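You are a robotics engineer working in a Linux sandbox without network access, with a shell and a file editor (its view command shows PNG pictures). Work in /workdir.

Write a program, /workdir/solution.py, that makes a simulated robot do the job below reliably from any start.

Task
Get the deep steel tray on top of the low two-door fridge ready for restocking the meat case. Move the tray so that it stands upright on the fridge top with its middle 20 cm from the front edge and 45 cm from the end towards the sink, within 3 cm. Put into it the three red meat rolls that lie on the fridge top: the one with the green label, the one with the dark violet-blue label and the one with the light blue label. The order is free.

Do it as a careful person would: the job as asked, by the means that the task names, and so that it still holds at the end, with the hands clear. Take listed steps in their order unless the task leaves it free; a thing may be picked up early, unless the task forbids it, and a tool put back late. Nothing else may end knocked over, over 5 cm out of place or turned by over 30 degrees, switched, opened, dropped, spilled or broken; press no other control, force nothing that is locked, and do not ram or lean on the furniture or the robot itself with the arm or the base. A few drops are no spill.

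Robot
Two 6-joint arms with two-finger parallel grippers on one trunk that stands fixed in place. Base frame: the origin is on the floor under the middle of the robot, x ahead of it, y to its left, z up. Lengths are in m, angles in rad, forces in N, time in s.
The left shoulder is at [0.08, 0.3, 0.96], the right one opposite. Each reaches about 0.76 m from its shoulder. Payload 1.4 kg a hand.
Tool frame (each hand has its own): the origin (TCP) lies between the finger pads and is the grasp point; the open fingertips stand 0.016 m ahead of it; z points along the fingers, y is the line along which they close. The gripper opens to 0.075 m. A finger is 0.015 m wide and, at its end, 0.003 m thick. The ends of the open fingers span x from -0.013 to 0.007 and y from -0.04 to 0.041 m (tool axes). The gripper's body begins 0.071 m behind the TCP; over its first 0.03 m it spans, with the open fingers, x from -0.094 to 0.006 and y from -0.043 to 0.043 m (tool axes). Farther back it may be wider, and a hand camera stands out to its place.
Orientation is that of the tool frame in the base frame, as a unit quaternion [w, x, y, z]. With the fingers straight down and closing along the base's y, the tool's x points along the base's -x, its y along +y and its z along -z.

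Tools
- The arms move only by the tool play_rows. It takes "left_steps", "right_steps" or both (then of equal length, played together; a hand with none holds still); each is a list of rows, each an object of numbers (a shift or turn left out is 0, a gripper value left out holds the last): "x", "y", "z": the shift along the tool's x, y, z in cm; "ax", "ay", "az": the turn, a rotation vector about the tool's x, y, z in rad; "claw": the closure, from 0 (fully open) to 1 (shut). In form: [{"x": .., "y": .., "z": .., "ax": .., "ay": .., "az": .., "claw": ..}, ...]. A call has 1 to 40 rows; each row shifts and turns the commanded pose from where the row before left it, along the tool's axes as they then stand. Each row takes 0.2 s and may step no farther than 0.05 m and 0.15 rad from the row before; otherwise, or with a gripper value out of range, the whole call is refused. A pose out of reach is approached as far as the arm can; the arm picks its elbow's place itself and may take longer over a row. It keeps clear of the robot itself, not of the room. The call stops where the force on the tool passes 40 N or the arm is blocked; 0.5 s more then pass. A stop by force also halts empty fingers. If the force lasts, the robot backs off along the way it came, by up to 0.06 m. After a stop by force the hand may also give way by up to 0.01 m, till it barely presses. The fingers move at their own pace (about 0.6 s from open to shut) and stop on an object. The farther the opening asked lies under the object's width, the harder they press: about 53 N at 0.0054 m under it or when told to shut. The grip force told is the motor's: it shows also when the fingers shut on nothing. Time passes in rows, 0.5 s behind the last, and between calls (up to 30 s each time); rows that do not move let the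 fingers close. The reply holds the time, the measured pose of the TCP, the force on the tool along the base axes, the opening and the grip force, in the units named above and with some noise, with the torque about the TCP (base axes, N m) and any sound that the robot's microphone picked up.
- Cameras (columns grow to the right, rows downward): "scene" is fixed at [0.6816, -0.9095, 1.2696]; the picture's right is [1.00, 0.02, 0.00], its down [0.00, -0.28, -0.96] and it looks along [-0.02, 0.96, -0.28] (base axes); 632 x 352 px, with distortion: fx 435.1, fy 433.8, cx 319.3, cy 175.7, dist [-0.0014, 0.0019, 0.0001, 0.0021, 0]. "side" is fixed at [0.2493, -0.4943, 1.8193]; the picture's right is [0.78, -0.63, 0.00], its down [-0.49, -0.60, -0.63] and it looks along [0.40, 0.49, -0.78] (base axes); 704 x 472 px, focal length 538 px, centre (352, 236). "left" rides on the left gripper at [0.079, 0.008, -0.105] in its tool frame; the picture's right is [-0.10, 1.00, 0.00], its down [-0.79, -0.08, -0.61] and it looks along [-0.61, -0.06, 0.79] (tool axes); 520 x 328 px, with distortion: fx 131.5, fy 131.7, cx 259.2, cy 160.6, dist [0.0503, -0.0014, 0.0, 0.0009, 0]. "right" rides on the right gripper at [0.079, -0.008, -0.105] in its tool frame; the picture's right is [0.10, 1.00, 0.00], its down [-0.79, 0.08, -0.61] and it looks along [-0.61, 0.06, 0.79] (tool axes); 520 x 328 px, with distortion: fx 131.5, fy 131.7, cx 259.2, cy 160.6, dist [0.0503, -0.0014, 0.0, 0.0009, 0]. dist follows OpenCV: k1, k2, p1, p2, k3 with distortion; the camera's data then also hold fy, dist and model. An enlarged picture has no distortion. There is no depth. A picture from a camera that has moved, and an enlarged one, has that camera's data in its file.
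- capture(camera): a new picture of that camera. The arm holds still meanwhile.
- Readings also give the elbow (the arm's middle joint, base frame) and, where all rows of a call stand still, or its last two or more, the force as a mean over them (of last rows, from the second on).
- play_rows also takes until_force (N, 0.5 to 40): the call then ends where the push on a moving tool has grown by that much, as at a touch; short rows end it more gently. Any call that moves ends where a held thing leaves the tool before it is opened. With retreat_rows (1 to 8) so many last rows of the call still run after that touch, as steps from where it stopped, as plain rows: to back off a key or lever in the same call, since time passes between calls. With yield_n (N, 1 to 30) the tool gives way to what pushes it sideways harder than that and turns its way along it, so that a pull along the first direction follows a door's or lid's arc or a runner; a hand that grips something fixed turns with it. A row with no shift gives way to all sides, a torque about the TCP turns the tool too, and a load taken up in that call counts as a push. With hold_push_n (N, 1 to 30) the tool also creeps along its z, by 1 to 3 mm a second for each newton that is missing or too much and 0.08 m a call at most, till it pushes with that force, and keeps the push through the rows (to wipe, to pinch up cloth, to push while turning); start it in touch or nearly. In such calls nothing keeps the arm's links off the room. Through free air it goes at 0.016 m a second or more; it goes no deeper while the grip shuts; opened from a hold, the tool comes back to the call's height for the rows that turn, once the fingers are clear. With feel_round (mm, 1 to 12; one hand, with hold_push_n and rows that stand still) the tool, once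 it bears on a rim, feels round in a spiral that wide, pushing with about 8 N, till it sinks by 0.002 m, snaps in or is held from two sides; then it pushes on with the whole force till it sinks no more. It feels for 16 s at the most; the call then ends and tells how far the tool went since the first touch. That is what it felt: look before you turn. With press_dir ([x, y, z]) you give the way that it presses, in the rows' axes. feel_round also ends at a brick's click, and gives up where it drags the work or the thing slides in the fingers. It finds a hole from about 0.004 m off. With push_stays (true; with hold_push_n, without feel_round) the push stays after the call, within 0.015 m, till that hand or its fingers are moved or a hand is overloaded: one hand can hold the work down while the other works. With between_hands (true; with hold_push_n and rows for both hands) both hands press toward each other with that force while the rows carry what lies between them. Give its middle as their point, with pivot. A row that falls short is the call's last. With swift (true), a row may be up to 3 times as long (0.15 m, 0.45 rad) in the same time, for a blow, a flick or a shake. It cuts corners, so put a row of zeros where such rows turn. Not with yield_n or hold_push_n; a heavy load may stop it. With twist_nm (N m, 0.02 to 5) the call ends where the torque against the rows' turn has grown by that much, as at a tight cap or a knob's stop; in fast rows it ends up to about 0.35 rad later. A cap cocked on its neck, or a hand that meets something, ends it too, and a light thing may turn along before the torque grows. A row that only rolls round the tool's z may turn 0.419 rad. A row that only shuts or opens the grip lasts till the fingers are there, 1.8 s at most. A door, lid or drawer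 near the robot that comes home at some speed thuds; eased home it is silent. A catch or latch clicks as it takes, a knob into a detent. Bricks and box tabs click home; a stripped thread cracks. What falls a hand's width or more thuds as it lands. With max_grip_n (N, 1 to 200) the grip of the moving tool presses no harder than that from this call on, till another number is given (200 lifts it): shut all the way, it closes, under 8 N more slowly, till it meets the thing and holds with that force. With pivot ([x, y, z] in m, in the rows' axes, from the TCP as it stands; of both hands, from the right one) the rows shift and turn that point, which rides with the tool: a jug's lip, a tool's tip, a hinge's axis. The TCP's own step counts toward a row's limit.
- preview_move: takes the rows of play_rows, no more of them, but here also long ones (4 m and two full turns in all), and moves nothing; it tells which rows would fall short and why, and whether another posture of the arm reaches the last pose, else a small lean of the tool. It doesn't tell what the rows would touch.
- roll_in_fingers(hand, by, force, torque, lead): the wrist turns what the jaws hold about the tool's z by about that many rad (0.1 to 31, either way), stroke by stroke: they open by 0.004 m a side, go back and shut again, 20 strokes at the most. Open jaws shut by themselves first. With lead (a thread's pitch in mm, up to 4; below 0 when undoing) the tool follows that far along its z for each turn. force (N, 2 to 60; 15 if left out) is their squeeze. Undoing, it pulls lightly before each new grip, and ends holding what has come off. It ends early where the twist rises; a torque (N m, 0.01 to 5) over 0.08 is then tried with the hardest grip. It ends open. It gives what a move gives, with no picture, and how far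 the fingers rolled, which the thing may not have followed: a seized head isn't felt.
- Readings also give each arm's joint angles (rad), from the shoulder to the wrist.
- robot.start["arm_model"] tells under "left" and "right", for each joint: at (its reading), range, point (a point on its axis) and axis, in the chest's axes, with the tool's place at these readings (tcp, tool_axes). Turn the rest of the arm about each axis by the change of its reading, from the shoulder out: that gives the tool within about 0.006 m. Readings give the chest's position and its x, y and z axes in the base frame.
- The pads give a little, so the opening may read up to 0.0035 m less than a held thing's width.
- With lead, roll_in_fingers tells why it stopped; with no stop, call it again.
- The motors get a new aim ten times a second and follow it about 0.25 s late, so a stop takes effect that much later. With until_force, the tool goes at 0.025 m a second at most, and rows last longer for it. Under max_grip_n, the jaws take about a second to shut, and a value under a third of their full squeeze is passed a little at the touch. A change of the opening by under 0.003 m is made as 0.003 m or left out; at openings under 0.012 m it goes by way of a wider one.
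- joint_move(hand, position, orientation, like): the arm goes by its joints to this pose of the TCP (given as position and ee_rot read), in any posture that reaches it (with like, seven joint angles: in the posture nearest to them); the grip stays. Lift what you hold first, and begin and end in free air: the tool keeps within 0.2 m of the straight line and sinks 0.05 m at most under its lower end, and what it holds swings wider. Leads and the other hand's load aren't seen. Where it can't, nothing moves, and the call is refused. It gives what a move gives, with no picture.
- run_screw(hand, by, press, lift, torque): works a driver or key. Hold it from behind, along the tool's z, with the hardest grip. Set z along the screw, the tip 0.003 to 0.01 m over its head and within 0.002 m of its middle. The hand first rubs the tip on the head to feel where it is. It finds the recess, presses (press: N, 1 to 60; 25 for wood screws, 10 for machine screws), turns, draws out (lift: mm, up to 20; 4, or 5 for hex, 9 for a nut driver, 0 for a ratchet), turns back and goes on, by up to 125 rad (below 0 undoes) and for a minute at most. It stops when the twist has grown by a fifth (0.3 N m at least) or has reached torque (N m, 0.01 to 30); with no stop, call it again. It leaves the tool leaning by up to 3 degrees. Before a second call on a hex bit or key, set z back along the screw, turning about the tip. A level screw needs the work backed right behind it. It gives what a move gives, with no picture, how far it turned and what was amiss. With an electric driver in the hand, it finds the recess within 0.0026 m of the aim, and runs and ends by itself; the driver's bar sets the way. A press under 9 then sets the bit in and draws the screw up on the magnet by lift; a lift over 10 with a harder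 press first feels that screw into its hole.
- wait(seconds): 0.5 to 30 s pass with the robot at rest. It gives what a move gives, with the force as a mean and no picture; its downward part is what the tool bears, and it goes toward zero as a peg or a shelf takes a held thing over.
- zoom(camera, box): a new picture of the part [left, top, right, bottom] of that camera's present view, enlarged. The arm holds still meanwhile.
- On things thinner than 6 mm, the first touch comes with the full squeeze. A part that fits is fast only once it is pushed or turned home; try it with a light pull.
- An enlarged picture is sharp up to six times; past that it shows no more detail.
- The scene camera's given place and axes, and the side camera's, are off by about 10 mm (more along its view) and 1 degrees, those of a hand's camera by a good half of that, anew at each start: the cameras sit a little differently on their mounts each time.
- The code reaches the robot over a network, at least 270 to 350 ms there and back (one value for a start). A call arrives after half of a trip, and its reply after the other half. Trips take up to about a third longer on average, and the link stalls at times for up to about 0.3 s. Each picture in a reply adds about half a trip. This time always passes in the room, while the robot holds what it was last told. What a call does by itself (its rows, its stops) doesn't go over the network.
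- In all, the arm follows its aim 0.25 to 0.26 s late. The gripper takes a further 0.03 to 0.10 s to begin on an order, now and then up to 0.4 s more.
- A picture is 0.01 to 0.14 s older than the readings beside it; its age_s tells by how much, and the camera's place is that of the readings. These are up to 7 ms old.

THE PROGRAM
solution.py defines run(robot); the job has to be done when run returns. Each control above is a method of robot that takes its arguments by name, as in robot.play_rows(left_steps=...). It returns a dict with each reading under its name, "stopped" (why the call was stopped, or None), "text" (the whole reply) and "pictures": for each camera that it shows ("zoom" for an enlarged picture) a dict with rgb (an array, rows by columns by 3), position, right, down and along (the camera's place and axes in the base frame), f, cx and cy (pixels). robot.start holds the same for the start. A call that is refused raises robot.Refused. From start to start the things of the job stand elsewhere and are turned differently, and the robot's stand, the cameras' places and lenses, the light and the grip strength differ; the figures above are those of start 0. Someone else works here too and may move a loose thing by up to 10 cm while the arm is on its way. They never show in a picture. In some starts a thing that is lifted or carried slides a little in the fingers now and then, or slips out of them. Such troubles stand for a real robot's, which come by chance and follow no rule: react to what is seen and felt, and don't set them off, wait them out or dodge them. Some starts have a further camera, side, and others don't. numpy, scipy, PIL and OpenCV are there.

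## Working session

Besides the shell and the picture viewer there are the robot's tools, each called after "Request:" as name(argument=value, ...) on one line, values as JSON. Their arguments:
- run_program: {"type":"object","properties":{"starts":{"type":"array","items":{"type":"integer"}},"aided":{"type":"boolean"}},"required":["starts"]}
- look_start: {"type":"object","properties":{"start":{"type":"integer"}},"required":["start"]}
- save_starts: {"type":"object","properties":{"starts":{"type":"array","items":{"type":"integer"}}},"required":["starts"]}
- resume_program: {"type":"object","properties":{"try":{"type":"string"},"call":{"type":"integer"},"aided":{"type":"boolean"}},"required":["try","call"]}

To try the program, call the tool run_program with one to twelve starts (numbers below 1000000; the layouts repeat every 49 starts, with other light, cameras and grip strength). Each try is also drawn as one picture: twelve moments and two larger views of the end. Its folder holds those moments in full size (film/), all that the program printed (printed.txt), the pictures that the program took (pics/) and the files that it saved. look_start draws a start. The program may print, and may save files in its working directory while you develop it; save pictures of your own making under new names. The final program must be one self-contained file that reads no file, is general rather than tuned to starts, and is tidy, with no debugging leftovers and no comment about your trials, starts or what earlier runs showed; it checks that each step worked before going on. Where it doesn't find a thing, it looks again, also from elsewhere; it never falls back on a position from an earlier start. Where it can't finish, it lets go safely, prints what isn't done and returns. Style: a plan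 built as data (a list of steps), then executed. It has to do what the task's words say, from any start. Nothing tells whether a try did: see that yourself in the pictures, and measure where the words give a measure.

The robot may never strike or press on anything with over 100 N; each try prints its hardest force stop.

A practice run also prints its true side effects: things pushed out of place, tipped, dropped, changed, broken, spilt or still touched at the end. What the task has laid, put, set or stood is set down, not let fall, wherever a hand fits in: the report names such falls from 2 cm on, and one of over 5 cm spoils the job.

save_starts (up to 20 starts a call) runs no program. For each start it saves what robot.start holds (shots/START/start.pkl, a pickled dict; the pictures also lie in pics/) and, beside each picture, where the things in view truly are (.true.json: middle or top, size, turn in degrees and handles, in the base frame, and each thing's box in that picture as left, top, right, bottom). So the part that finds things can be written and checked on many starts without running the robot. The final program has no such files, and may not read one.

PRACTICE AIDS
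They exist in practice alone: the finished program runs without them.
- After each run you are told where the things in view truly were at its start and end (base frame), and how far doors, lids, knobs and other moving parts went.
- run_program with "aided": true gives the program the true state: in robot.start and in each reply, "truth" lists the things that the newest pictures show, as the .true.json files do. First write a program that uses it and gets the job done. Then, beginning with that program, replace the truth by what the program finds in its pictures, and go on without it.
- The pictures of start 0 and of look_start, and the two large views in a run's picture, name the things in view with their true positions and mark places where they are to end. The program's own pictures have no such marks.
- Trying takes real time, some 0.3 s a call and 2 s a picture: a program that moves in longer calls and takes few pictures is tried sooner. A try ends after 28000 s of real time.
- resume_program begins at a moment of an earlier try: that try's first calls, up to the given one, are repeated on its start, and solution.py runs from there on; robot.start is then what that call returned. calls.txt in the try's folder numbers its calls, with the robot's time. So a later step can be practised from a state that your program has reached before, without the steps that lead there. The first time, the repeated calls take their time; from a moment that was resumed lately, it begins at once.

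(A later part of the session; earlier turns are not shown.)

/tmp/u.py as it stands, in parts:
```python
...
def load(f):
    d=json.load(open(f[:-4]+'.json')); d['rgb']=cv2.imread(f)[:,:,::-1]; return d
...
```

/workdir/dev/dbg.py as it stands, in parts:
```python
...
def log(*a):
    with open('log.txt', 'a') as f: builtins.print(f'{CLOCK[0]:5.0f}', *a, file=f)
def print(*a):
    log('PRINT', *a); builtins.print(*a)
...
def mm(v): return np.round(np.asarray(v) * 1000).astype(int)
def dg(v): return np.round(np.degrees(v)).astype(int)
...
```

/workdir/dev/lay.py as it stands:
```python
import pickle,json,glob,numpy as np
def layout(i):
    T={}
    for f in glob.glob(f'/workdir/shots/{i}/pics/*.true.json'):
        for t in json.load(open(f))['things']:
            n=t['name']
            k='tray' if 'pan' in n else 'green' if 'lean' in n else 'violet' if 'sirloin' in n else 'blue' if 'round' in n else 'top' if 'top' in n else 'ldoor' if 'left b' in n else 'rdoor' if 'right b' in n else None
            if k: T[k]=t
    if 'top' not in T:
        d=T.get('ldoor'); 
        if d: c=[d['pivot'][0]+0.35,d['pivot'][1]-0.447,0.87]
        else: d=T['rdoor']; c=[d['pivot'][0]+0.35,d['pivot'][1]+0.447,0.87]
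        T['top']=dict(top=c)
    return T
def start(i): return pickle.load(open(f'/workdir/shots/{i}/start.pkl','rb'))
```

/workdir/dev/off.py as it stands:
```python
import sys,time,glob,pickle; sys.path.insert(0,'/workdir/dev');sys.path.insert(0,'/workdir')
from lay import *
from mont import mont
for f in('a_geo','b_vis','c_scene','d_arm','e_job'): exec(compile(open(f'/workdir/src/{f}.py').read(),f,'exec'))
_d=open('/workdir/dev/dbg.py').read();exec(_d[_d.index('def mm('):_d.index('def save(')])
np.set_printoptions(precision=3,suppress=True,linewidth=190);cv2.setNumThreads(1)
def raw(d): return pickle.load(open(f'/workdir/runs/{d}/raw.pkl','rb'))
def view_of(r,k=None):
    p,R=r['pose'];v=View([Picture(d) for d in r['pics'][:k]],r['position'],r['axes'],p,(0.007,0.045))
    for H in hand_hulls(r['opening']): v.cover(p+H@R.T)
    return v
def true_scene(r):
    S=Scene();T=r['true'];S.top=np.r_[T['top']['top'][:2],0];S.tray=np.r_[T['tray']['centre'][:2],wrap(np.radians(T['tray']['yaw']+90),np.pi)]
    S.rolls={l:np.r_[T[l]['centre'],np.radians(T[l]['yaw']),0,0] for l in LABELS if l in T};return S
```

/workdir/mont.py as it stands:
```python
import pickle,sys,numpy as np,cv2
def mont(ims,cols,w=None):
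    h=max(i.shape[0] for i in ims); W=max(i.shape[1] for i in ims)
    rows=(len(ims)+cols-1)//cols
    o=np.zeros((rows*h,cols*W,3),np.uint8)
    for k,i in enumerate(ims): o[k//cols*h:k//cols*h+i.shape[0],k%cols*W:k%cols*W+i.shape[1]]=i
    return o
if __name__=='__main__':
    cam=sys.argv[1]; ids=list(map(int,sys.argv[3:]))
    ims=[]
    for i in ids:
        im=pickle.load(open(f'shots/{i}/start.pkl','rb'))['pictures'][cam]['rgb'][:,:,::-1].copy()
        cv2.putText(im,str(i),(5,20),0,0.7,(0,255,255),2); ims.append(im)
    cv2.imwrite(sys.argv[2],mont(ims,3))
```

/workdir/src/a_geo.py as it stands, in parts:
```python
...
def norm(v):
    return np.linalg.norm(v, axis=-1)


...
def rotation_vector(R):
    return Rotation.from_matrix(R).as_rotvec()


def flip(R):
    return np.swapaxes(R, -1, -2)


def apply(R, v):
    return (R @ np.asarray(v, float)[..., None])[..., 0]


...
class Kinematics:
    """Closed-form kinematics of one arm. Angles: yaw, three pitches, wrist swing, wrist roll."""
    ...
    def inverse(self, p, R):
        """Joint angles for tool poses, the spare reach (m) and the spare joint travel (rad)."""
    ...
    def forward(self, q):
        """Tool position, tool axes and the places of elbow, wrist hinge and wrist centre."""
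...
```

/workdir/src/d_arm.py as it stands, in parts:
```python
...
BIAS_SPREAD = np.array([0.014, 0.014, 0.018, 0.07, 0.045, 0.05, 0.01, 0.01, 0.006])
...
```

View /tmp/a.png

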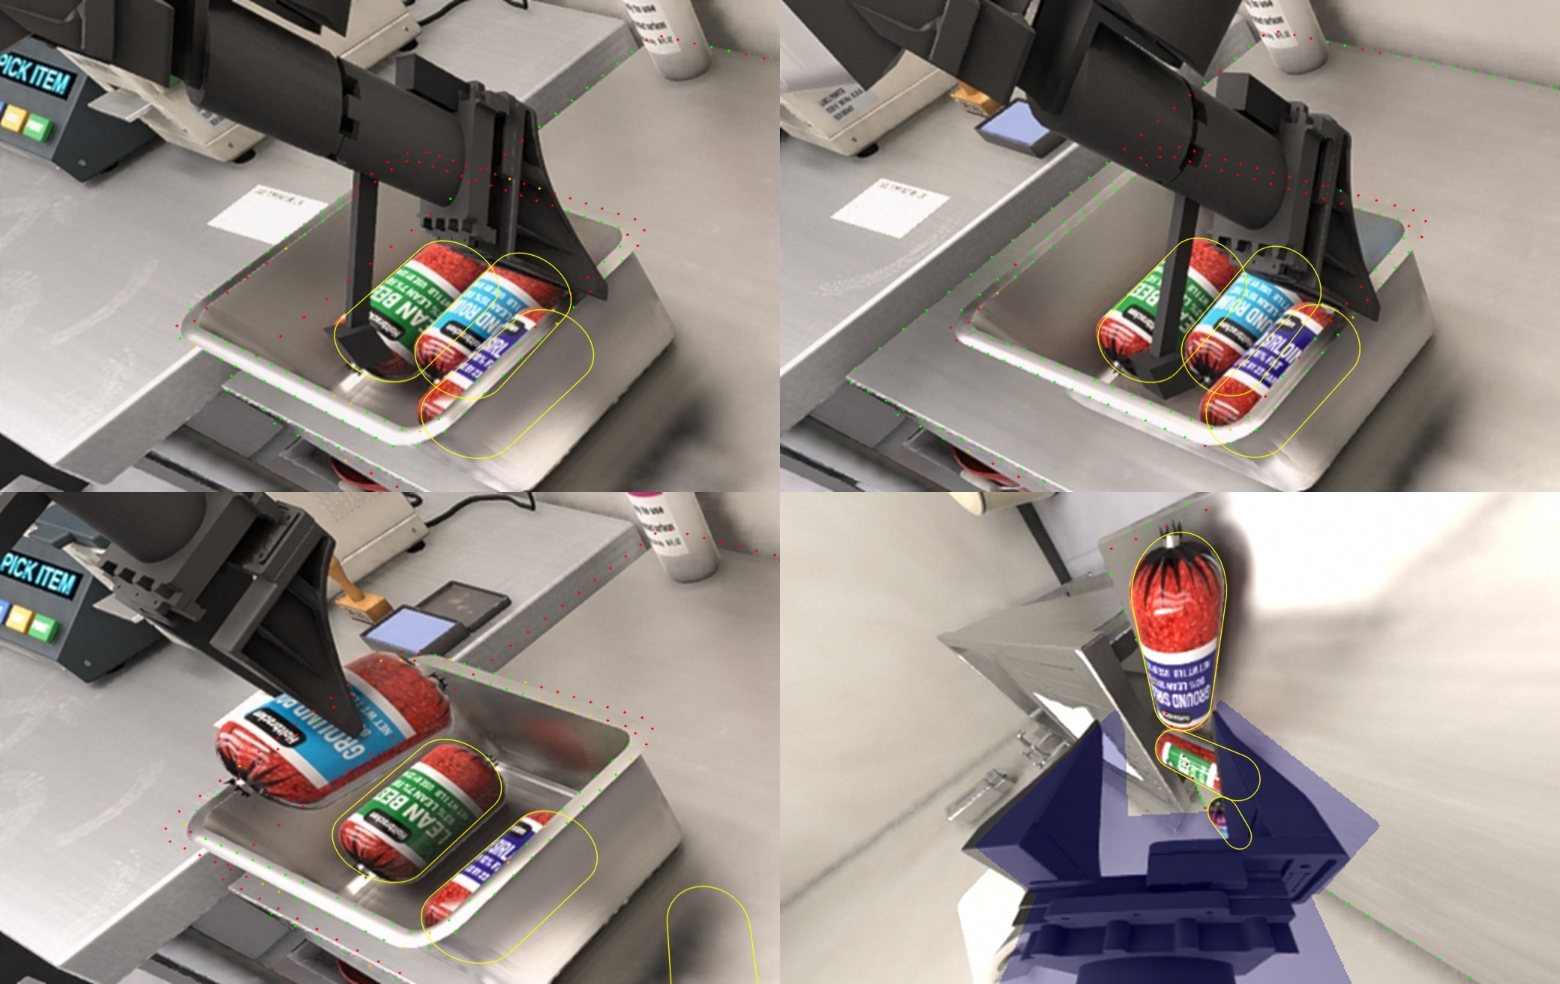

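```bash
cd /workdir && export OMP_NUM_THREADS=1 OPENBLAS_NUM_THREADS=1; cat > dev/e17.py <<'E'
exec(open('/workdir/dev/off.py').read())
from collections import defaultdict
s0=start(0);K={s:Kinematics(s0['arm_model'][s],np.array(s0['chest position'])) for s in('left','right')}
Q0={s:K[s].inverse(np.array(s0[s+'_position']),Rotation.from_quat(np.roll(s0[s+'_ee_rot'],-1)).as_matrix())[0] for s in K}
D=defaultdict(list)
for f in sorted(glob.glob('/tmp/h_*.pkl')):
    for e in pickle.load(open(f,'rb')): D[e['d'],e['side']].append(e)
def fw(side,q,x):
    P,R,_=K[side].forward(q+x[:6]);return P+x[6:9],R
def resid(side,es,x,off=0):
    P,R=fw(side,np.array([e['q'] for e in es]),x);return np.array([e['p'] for e in es])+off-P,rotation_vector(np.array([e['R'] for e in es])@flip(R))
if __name__=='__main__':
  for key,es in D.items():
    h=[e for e in es if e['l']];off=np.r_[(es[0]['found']-es[0]['top'])[:2],0]
    if not h: continue
    a,_=resid(key[1],h,np.zeros(9));b,rb=resid(key[1],h,es[0]['bias'],off)
    x=least_squares(lambda x:np.r_[np.ravel(resid(key[1],es,x)[0])/.003,np.ravel(resid(key[1],es,x)[1])/.012,x/BIAS_SPREAD],np.zeros(9),x_scale=BIAS_SPREAD,loss='soft_l1',f_scale=2).x
    c,_=resid(key[1],h,x);home=fw(key[1],Q0[key[1]],x)[0]-K[key[1]].forward(Q0[key[1]])[0]
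    print(f'{key[0][3:]:9s}{key[1]:6s}',len(h),'raw',mm(np.median(a,0)),'run',mm(np.median(b,0)),dg(np.median(rb,0)),'all',mm(np.median(c,0)),np.degrees(x[:6]).round(1),mm(x[6:]),'home',mm(home),'| run',np.degrees(es[0]['bias'][:4]).round(1))
E
python3 dev/e17.py
```

```text
_start11 left   3 raw [6 3 0] run [7 8 7] [ 0 -1 -1] all [2 4 1] [ 1.2 -0.4  1.3 -1.9 -1.3  2.3] [-3 -4 -1] home [-1 -1 -5] | run [ 0.6  0.2  0.9 -2.1]
_start11 right  5 raw [ 0 -1  2] run [-4 -2 -3] [0 1 0] all [-3 -2 -1] [ 0.5 -0.1 -0.  -0.8 -1.6 -0.2] [-1  1 -1] home [ 2 -1 -2] | run [ 0.5 -0.3 -0.1 -0.8]
_start14 left   3 raw [-6  0  5] run [ 3 -4  3] [ 1 -1  0] all [ 1 -2  1] [ 0.7  0.7 -1.1  0.8 -1.3 -0.7] [-9  1  5] home [-7  0  7] | run [ 0.6  0.7 -0.9  0.7]
_start14 right  3 raw [ 2  1 -7] run [0 5 3] [ 0  1 -1] all [1 1 2] [-0.1 -0.1 -0.2  1.8  0.4  5.4] [ 9 -3 -5] home [ 3  2 -3] | run [-0.4  0.  -0.1  1.3]
_start24 left   3 raw [-1  7 -7] run [-3  5  3] [ 1 -1 -2] all [-1  3  0] [ 0.4 -0.1  1.3  0.7  0.4  3.5] [ 5 -5  0] home [-6  0 -3] | run [0.1 0.4 0.9 0.5]
_start24 right  7 raw [-19 -12 -36] run [ -8 -10  14] [0 1 0] all [-2 -2  3] [-0.  -0.9  3.3  8.4  2.2 -1.5] [10 -9  3] home [-42  -4   7] | run [0.1 0.9 1.6 7.9]
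_start42 left   3 raw [ -1 -10   3] run [-5 -6  4] [-1 -1 -2] all [ 0 -1  0] [-0.3  0.3 -0.3 -3.5  2.2  0.1] [-15  -1   1] home [ 1  4 -1] | run [-0.2  0.5 -0.4 -3. ]
_start42 right  5 raw [  3 -10   3] run [ 1 -7 11] [0 1 1] all [ 0 -4  4] [-0.8 -0.8  1.6 -1.2  2.2  2. ] [ 0 -4  1] home [-4  1 -2] | run [-0.7 -0.   0.9 -1.4]
_start10 left   3 raw [-7 -5  3] run [-5  3 -4] [1 0 0] all [-3  3 -3] [ 0.6 -0.   0.  -3.9 -1.5  3.1] [-17  -2   1] home [ 0 -1 -1] | run [ 0.5 -0.1 -0.1 -3.9]
_start10 right  2 raw [ 8 -2 -1] run [-2 -4  3] [ 0  0 -1] all [-1 -2  1] [-0.4 -0.4  0.6 -2.3  1.1  0.3] [ 3  1 -7] home [10  2 -9] | run [ 0.  -0.2  0.6 -2.5]
_start27 left   3 raw [ 0  6 -1] run [-2 -5  1] [ 1  0 -1] all [ 0 -3 -1] [ 0.6  0.8 -1.2  2.5 -0.5 -0.1] [2 1 3] home [-3  2  6] | run [ 0.9  0.7 -1.2  2.7]
_start27 right  3 raw [-7  0  4] run [-8  6 -7] [0 0 1] all [-1  3 -3] [-0.3  0.3 -1.1 -0.4  1.7 -1.1] [-9 -5  0] home [-1 -2  2] | run [-0.4  0.1 -1.2 -0.5]
_start39 left   3 raw [-2 -4  1] run [ 0 -4  4] [0 0 0] all [-1  0  0] [-0.2  0.1  0.4 -2.1  0.9 -1.4] [-8  0  3] home [-2  1 -1] | run [-0.5  0.4 -0.2 -1.7]
_start39 right  3 raw [-9 -2 13] run [ 6 -4 13] [0 0 2] all [0 0 5] [-0.2 -0.3  0.3 -0.8 -0.3 -2.7] [-11   1   5] home [-9 -3  5] | run [-0.5  0.4  0.5 -1.6]
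_start44 left   3 raw [ 2 -7  1] run [2 0 1] [1 0 0] all [1 1 0] [-0.   0.1  0.3 -3.7  1.  -0.3] [-12  -3   1] home [ 1  0 -3] | run [-0.3  0.2  0.3 -3.9]
_start44 right  3 raw [ -6   0 -10] run [-9  4  1] [-1  0  2] all [-4  1  1] [ 0.5 -0.3  0.   3.   0.3  1.2] [ 9 -6 -5] home [-3 -2 -2] | run [-0.2 -0.3 -0.3  3.2]
_start7  left   3 raw [  0 -10  -3] run [ -4 -10  -3] [ 1 -1 -1] all [ 0 -3 -3] [ 0.1  1.  -1.1 -1.8 -0.8 -1.5] [-9  3  0] home [ 4  0 -1] | run [ 0.4  0.5 -0.9 -1.4]
_start7  right  2 raw [-5 -4  2] run [ 1 -2  0] [0 0 1] all [ 1 -1  1] [-0.1  0.3 -1.1  2.6  0.   1. ] [ 0 -2  2] home [-5 -2  7] | run [-0.   0.2 -0.5  2. ]
_start9  left   3 raw [-3 -8  7] run [ 3 -5  4] [ 1  0 -1] all [ 2 -3  1] [ 0.4  0.3 -1.4 -1.2 -0.8  0.6] [-11   0   0] home [1 0 3] | run [ 0.4  0.2 -1.1 -1.4]
_start9  right  4 raw [ 8 -1 -7] run [ 3 -6  7] [0 0 0] all [ 4 -3  2] [ 0.1 -0.4  1.1  1.1 -0.7 -3. ] [11  5 -2] home [ 0  1 -3] | run [0.5 0.  1.4 0.5]
_start12 left   3 raw [  0  16 -14] run [-3 17 -2] [ 0  0 -1] all [-2 11 -2] [ 0.7 -0.   2.4  0.4 -0.9  1.2] [ 9 -4  0] home [-7 -3 -7] | run [0.1 0.2 1.7 0.3]
_start12 right  6 raw [ -6  -6 -15] run [-5 -7 -5] [-1  0 -1] all [-2 -1 -1] [-0.1  0.3  0.3  3.8  0.2  1.4] [ 6 -2  3] home [-11  -1   5] | run [0.4 0.1 0.4 3.6]
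_start13 left   3 raw [ 2 -9  6] run [ 2  7 10] [ 1 -1  0] all [0 3 3] [ 0.2 -0.5  1.  -5.7  0.2  0.3] [-15  -1   0] home [ 4  1 -5] | run [ 0.1  0.3  0.4 -6. ]
_start13 right  2 raw [-10   8   9] run [-6 10 -4] [0 1 0] all [-3  5 -2] [ 1.   0.4 -2.1  0.3 -2.4  4.5] [-12  -4   2] home [-2 -3  7] | run [ 0.4 -0.  -1.8  0.1]
_start15 left   3 raw [ 1 -7 -4] run [-4 -7 -4] [0 0 0] all [-1  0 -2] [ 0.3  0.4  0.3 -2.6 -1.5 -3.6] [-6  3  1] home [ 3 -2 -3] | run [ 0.5  0.   0.1 -2.1]
_start15 right  4 raw [  8  -7 -10] run [ 2 -7  6] [ 0 -1  0] all [ 1 -4  2] [-0.3 -0.5  1.5  0.1  0.3 -1.4] [12  0 -8] home [  3  -1 -10] | run [-0.4  0.2  1.1  0.1]
_start17 left   3 raw [-4 -4 14] run [ 0  9 -1] [ 0  0 -1] all [ 1  6 -2] [-0.   0.1 -0.6 -1.6  1.7  4.1] [-14  -6   8] home [-4  2  9] | run [ 0.1  0.3 -0.8 -1.8]
_start17 right  1 raw [ 11  -8 -10] run [ -2 -14  -8] [0 1 0] all [-1 -8 -3] [ 0.1 -0.3  0.7  0.6 -1.7  3.4] [15  3 -6] home [ 8  1 -6] | run [ 0.9 -0.6  0.7  0.6]
_start18 left   3 raw [ 3  6 -8] run [ 4 -4  1] [ 1 -1 -1] all [ 4 -2  0] [ 0.   0.7 -0.1  3.5 -0.3  0.1] [11  0  1] home [-4 -1  1] | run [0.3 0.5 0.2 3.6]
_start18 right  2 raw [-5  0 -2] run [-2  5  4] [0 1 0] all [0 2 2] [ 0.  -0.1 -0.4  2.1 -0.2  3. ] [ 3 -2 -2] home [-4  0  1] | run [-0.   0.1 -0.3  1.7]
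_start19 left   6 raw [17 10 -5] run [21 10 16] [2 0 0] all [2 2 2] [ 0.7 -0.2  1.5  0.3  2.3  2.1] [11 -6  0] home [ 1  5 -4] | run [-0.7  0.5  1.5 -0.9]
_start19 right  2 raw [-6 -2  9] run [-4  8  1] [0 0 1] all [-2  3  1] [-0.2 -0.2 -1.3  0.1  1.5  0.8] [-8 -8 -1] home [ 0 -4  4] | run [-0.7  0.1 -1.1 -0.1]
_start21 left   3 raw [ 4  5 -5] run [-1  2  2] [ 1 -1  0] all [0 2 0] [ 0.3  0.4  0.8  0.1 -0.3 -5.6] [2 3 1] home [-3 -1 -3] | run [0.2 0.7 0.4 0. ]
_start21 right  3 raw [-7 -7  8] run [-1 -2  3] [0 0 0] all [-1 -2  1] [-0.   0.3 -0.4 -1.4 -1.   3.4] [-12  -4   7] home [-4 -4  6] | run [-0.3  0.6 -0.7 -1.4]
_start25 left   3 raw [  6   8 -13] run [ 1 -4 -4] [ 1 -1  0] all [ 1  0 -1] [ 0.7  0.6  0.1  2.3 -0.5  0.1] [ 9 -1 -3] home [-2  0 -4] | run [0.4 0.2 0.5 2. ]
_start25 right  1 raw [12  4  0] run [ 8  2 10] [-1  0  0] all [6 2 7] [-0.3 -0.5  1.  -0.6  1.  -0.9] [ 7  3 -7] home [ 4  4 -9] | run [-0.6  0.   0.7 -0.4]
```

```bash
cd /workdir && export OMP_NUM_THREADS=1 OPENBLAS_NUM_THREADS=1; cat > dev/e18.py <<'E'
__name__='x'
exec(open('/workdir/dev/e17.py').read())
def ev(name,spread,wp=.003,wr=.012,home=None,loss='soft_l1',fs=2,use=(0,1,2,3),show=False):
    out=[]
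    for key,es in D.items():
        h=[e for e in es if e['l']];L=[e for e in es if not e['l']];L=[L[k] for k in use if k<len(L)];s=key[1]
        if not h: continue
        def f(x):
            a,b=resid(s,L,x);r=np.r_[a.ravel()/wp,b.ravel()/wr,x/spread]
            return r if home is None else np.r_[r,(fw(s,Q0[s],x)[0]-K[s].forward(Q0[s])[0])/home]
        x=least_squares(f,np.zeros(9),x_scale=BIAS_SPREAD,loss=loss,f_scale=fs).x
        out.append(np.median(resid(s,h,x)[0],0))
    out=np.array(out);n=norm(out);print(f'{name:28s} mean {n.mean()*1e3:.1f} top {mm(np.sort(n)[-4:])} bias {(out.mean(0)*1e3).round(1)} sd {(out.std(0)*1e3).round(1)}',flush=True)
S=BIAS_SPREAD
n=np.array([norm(np.median(resid(k[1],[e for e in es if e['l']],np.zeros(9))[0],0)) for k,es in D.items()]);print('raw',n.mean()*1e3,mm(np.sort(n)[-4:]))
o=np.array([np.median(resid(k[1],[e for e in es if e['l']],es[0]['bias'],np.r_[(es[0]['found']-es[0]['top'])[:2],0])[0],0) for k,es in D.items()]);print('run',norm(o).mean()*1e3,mm(np.sort(norm(o))[-4:]),o.mean(0)*1e3,o.std(0)*1e3)
ev('same, true top+tray',S)
T=np.array([.008,.008,.02,.05,.03,.045,.01,.005,.005])
ev('tight',T)
for hm in(.002,.004,.008): ev(f'tight home {hm}',T,home=hm)
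for wp,wr in((.003,.006),(.005,.006),(.005,.012),(.002,.02),(.008,.008)): ev(f'tight home .004 {wp} {wr}',T,wp,wr,home=.004)
ev('cauchy',T,home=.004,loss='cauchy')
ev('no far view',T,home=.004,use=(0,1,3));ev('no B',T,home=.004,use=(1,2,3));ev('only 0',T,home=.004,use=(3,))
E
python3 dev/e18.py
```

```text
raw 11.795031354090789 [17 20 21 43]
run 9.379136107396402 [16 18 18 28] [-0.42  -0.269  2.394] [5.427 6.837 5.692]
same, true top+tray          mean 9.3 top [17 19 20 26] bias [0.  0.1 1.5] sd [5.5 7.  5.8]
tight                        mean 9.1 top [15 18 20 25] bias [0.3 0.1 1.3] sd [5.5 6.7 5.6]
tight home 0.002             mean 8.1 top [13 17 20 24] bias [-0.3  0.1  0.7] sd [5.8 5.8 4.7]
tight home 0.004             mean 8.6 top [14 19 21 23] bias [-0.   0.1  1. ] sd [5.5 6.3 5.2]
tight home 0.008             mean 8.9 top [14 19 19 25] bias [0.2 0.1 1.2] sd [5.5 6.6 5.5]
tight home .004 0.003 0.006  mean 8.9 top [15 18 21 25] bias [-0.   0.1  1.1] sd [5.7 6.4 5.2]
tight home .004 0.005 0.006  mean 8.3 top [15 17 22 22] bias [-0.2 -0.2  0.6] sd [5.7 6.1 4.6]
tight home .004 0.005 0.012  mean 8.1 top [13 18 20 22] bias [-0.1 -0.1  0.5] sd [5.6 5.9 4.6]
tight home .004 0.002 0.02   mean 8.6 top [13 18 20 24] bias [-0.3  0.2  1.2] sd [5.4 6.3 5.3]
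tight home .004 0.008 0.008  mean 8.0 top [14 16 20 24] bias [-0.4 -0.4  0.1] sd [6.  5.5 4.3]
cauchy                       mean 8.6 top [13 17 21 24] bias [0.  0.2 1.3] sd [5.7 5.9 5.4]
no far view                  mean 8.3 top [13 18 18 22] bias [0.4 0.2 0.2] sd [5.2 6.3 4.6]
no B                         mean 8.7 top [15 16 19 25] bias [ 0.1 -0.   1.5] sd [5.6 6.  5.5]
only 0                       mean 8.0 top [13 16 19 21] bias [-0.   0.2  0.4] sd [5.9 5.7 4. ]
```

```bash
cd /workdir && export OMP_NUM_THREADS=1 OPENBLAS_NUM_THREADS=1; cat > dev/e19.py <<'E'
__name__='x'
exec(open('/workdir/dev/e17.py').read())
from scipy.optimize import minimize
def skew(v): return np.cross(np.eye(3),v)
def parts(side,q):
    k=K[side];p,R,j=k.forward(q);P,RR,JJ=k.forward(q+np.eye(6)*1e-5)
    J=np.c_[P-p,rotation_vector(RR@R.T)].T/1e-5
    com=lambda p,R:p+apply(R,[-.02,0,-.10])
    pts=np.vstack([j,com(p,R)]);PT=np.concatenate([JJ,com(P,RR)[:,None]],1)
    tau=-((PT-pts)[...,2]/1e-5)@np.array([1.2,.9,.4,.7])*9.8
    return p,R,J,tau
def blocks(side,q):
    p,R,J,tau=parts(side,q);p0,R0,J0,t0=parts(side,Q0[side]);Z=np.zeros((3,3));I=np.eye(3);cam=p+R@[.079,0,-.105]
    H=np.vstack([J0[:3],np.zeros((3,6))]);sat=lambda t:np.tanh(t/np.array([1,.5,.3,.15,.15,.05]));B={}
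    for i in range(6):
        B[f'off{i}']=(J-H)[:,[i]]
        if i: B[f'play{i}']=(J*sat(tau)-H*sat(t0))[:,[i]]
        if 0<i<5: B[f'flex{i}']=(J*tau-H*t0)[:,[i]]/[1,8,4,1,1][i]
        B[f'gain{i}']=(J*(q-Q0[side]))[:,[i]]
    B['shift']=np.vstack([I,Z]);B['tilt']=np.vstack([-skew(p-p0),I])[:,:2];B['mshift']=np.vstack([R,Z]);B['mrot']=np.vstack([-skew(p-cam)@R,R])
    return B,p,R,J,cam
A=[]
for key,es in D.items():
    rows=[]
    for e in es:
        B,p,R,J,cam=blocks(key[1],e['q']);y=np.r_[e['p']-p,rotation_vector(e['R']@R.T)]
        c=np.r_[e['top'][:2]-[.1,0],.9] if not e['l'] else p-[0,0,.06]
        rows.append((B,y,bool(e['l']),np.vstack([-skew(p-c),np.eye(3)]),J))
    if key==('017_start24','right'): OUT=rows
    else: A.append(rows)
names=list(A[0][0][0]);noise=['lp','lr','hp','hr','jyaw','jwrist']
def grams(rows):
    G=[(lambda M:M@M.T)(np.vstack([r[0][n] for r in rows])) for n in names];n=len(rows);E=np.vstack([np.eye(3),np.zeros((3,3))])
    from scipy.linalg import block_diag as bd
    for hov in(False,True):
        G+=[bd(*[E@E.T*(r[2]==hov) for r in rows]),bd(*[r[3]@r[3].T*(r[2]==hov) for r in rows])]
    G+=[bd(*[r[4][:,:1]@r[4][:,:1].T for r in rows]),bd(*[r[4][:,3:]@r[4][:,3:].T for r in rows])]
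    return np.array(G),np.concatenate([r[1] for r in rows]),np.repeat([r[2] for r in rows],6)
GG=[grams(r) for r in A]
def nll(t):
    s=np.exp(2*t);f=0;g=np.zeros(len(t))
    for G,y,_ in GG:
        C=np.tensordot(s,G,1);Ci=np.linalg.inv(C);a=Ci@y;nu=8;m=y@a;w=(nu+len(y))/(nu+m)
        f+=.5*np.linalg.slogdet(C)[1]+.5*(nu+len(y))*np.log(1+m/nu);g+=s*np.tensordot(G,Ci-w*np.outer(a,a),2)
    return f,g
r=minimize(nll,np.full(len(names)+6,np.log(.005)),jac=True,method='L-BFGS-B',bounds=[(-10,0)]*(len(names)+6));s=np.exp(r.x)
print(r.fun,{n:(round(v*1e3,1) if n in('shift','mshift','lp','hp') else round(np.degrees(v),2)) for n,v in zip(names+noise,s.tolist())})
out=[]
for G,y,h in GG+[grams(OUT)]:
    C=np.tensordot(s**2,G,1);pr=C[np.ix_(h,~h)]@np.linalg.solve(C[np.ix_(~h,~h)],y[~h]);out.append(np.median((y[h]-pr).reshape(-1,6)[:,:3],0))
n=norm(np.array(out));print('GP',n.mean()*1e3,mm(np.sort(n)[-5:]),mm(n[-1]),np.mean(out,0)*1e3,np.std(out,0)*1e3)
# common (same for all arms) part
M=[np.vstack([np.hstack([x[0][n] for n in names if n[:4] in('flex','play','gain','off1','off2','off3')]) for x in rows]) for rows in A];N=0;b=0
for m,(G,y,h) in zip(M,GG):
    Ci=np.linalg.inv(np.tensordot(s**2,G,1));N=N+m.T@Ci@m;b=b+m.T@Ci@y
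x=np.linalg.solve(N,b);sd=np.sqrt(np.diag(np.linalg.inv(N)))
print({n:f'{np.degrees(v):.2f}+-{np.degrees(e):.2f}' for n,v,e in zip([n for n in names if n[:4] in('flex','play','gain','off1','off2','off3')],x,sd)})
E
python3 dev/e19.py
```

```text
-5933.348247755306 {'off0': np.float64(0.36), 'gain0': np.float64(0.07), 'off1': np.float64(0.4), 'play1': np.float64(0.12), 'flex1': np.float64(0.11), 'gain1': np.float64(0.0), 'off2': np.float64(0.0), 'play2': np.float64(0.0), 'flex2': np.float64(0.27), 'gain2': np.float64(0.0), 'off3': np.float64(2.16), 'play3': np.float64(0.14), 'flex3': np.float64(0.0), 'gain3': np.float64(0.52), 'off4': np.float64(1.28), 'play4': np.float64(0.0), 'flex4': np.float64(0.01), 'gain4': np.float64(0.0), 'off5': np.float64(2.46), 'play5': np.float64(0.13), 'gain5': np.float64(0.0), 'shift': 0.0, 'tilt': np.float64(0.5), 'mshift': 5.4, 'mrot': np.float64(0.39), 'lp': 1.4, 'lr': np.float64(0.18), 'hp': 2.0, 'hr': np.float64(0.56), 'jyaw': np.float64(0.15), 'jwrist': np.float64(0.0)}
GP 4.246993149569859 [ 7  7  8 10 26] 26 [-1.748 -2.018 -1.562] [4.153 1.733 2.179]
{'gain0': '0.20+-0.04', 'off1': '1.39+-0.43', 'play1': '0.01+-0.07', 'flex1': '-1.68+-0.56', 'gain1': '1.60+-0.54', 'off2': '-3962514.25+-1365813.29', 'play2': '3962512.26+-1365813.25', 'flex2': '1.49+-0.44', 'gain2': '-0.08+-0.06', 'off3': '0.37+-0.43', 'play3': '-0.51+-0.18', 'flex3': '0.53+-0.17', 'gain3': '0.18+-0.22', 'play4': '0.48+-0.19', 'flex4': '0.24+-0.71', 'gain4': '0.69+-0.18', 'play5': '0.15+-0.10', 'gain5': '-0.02+-0.05'}
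```

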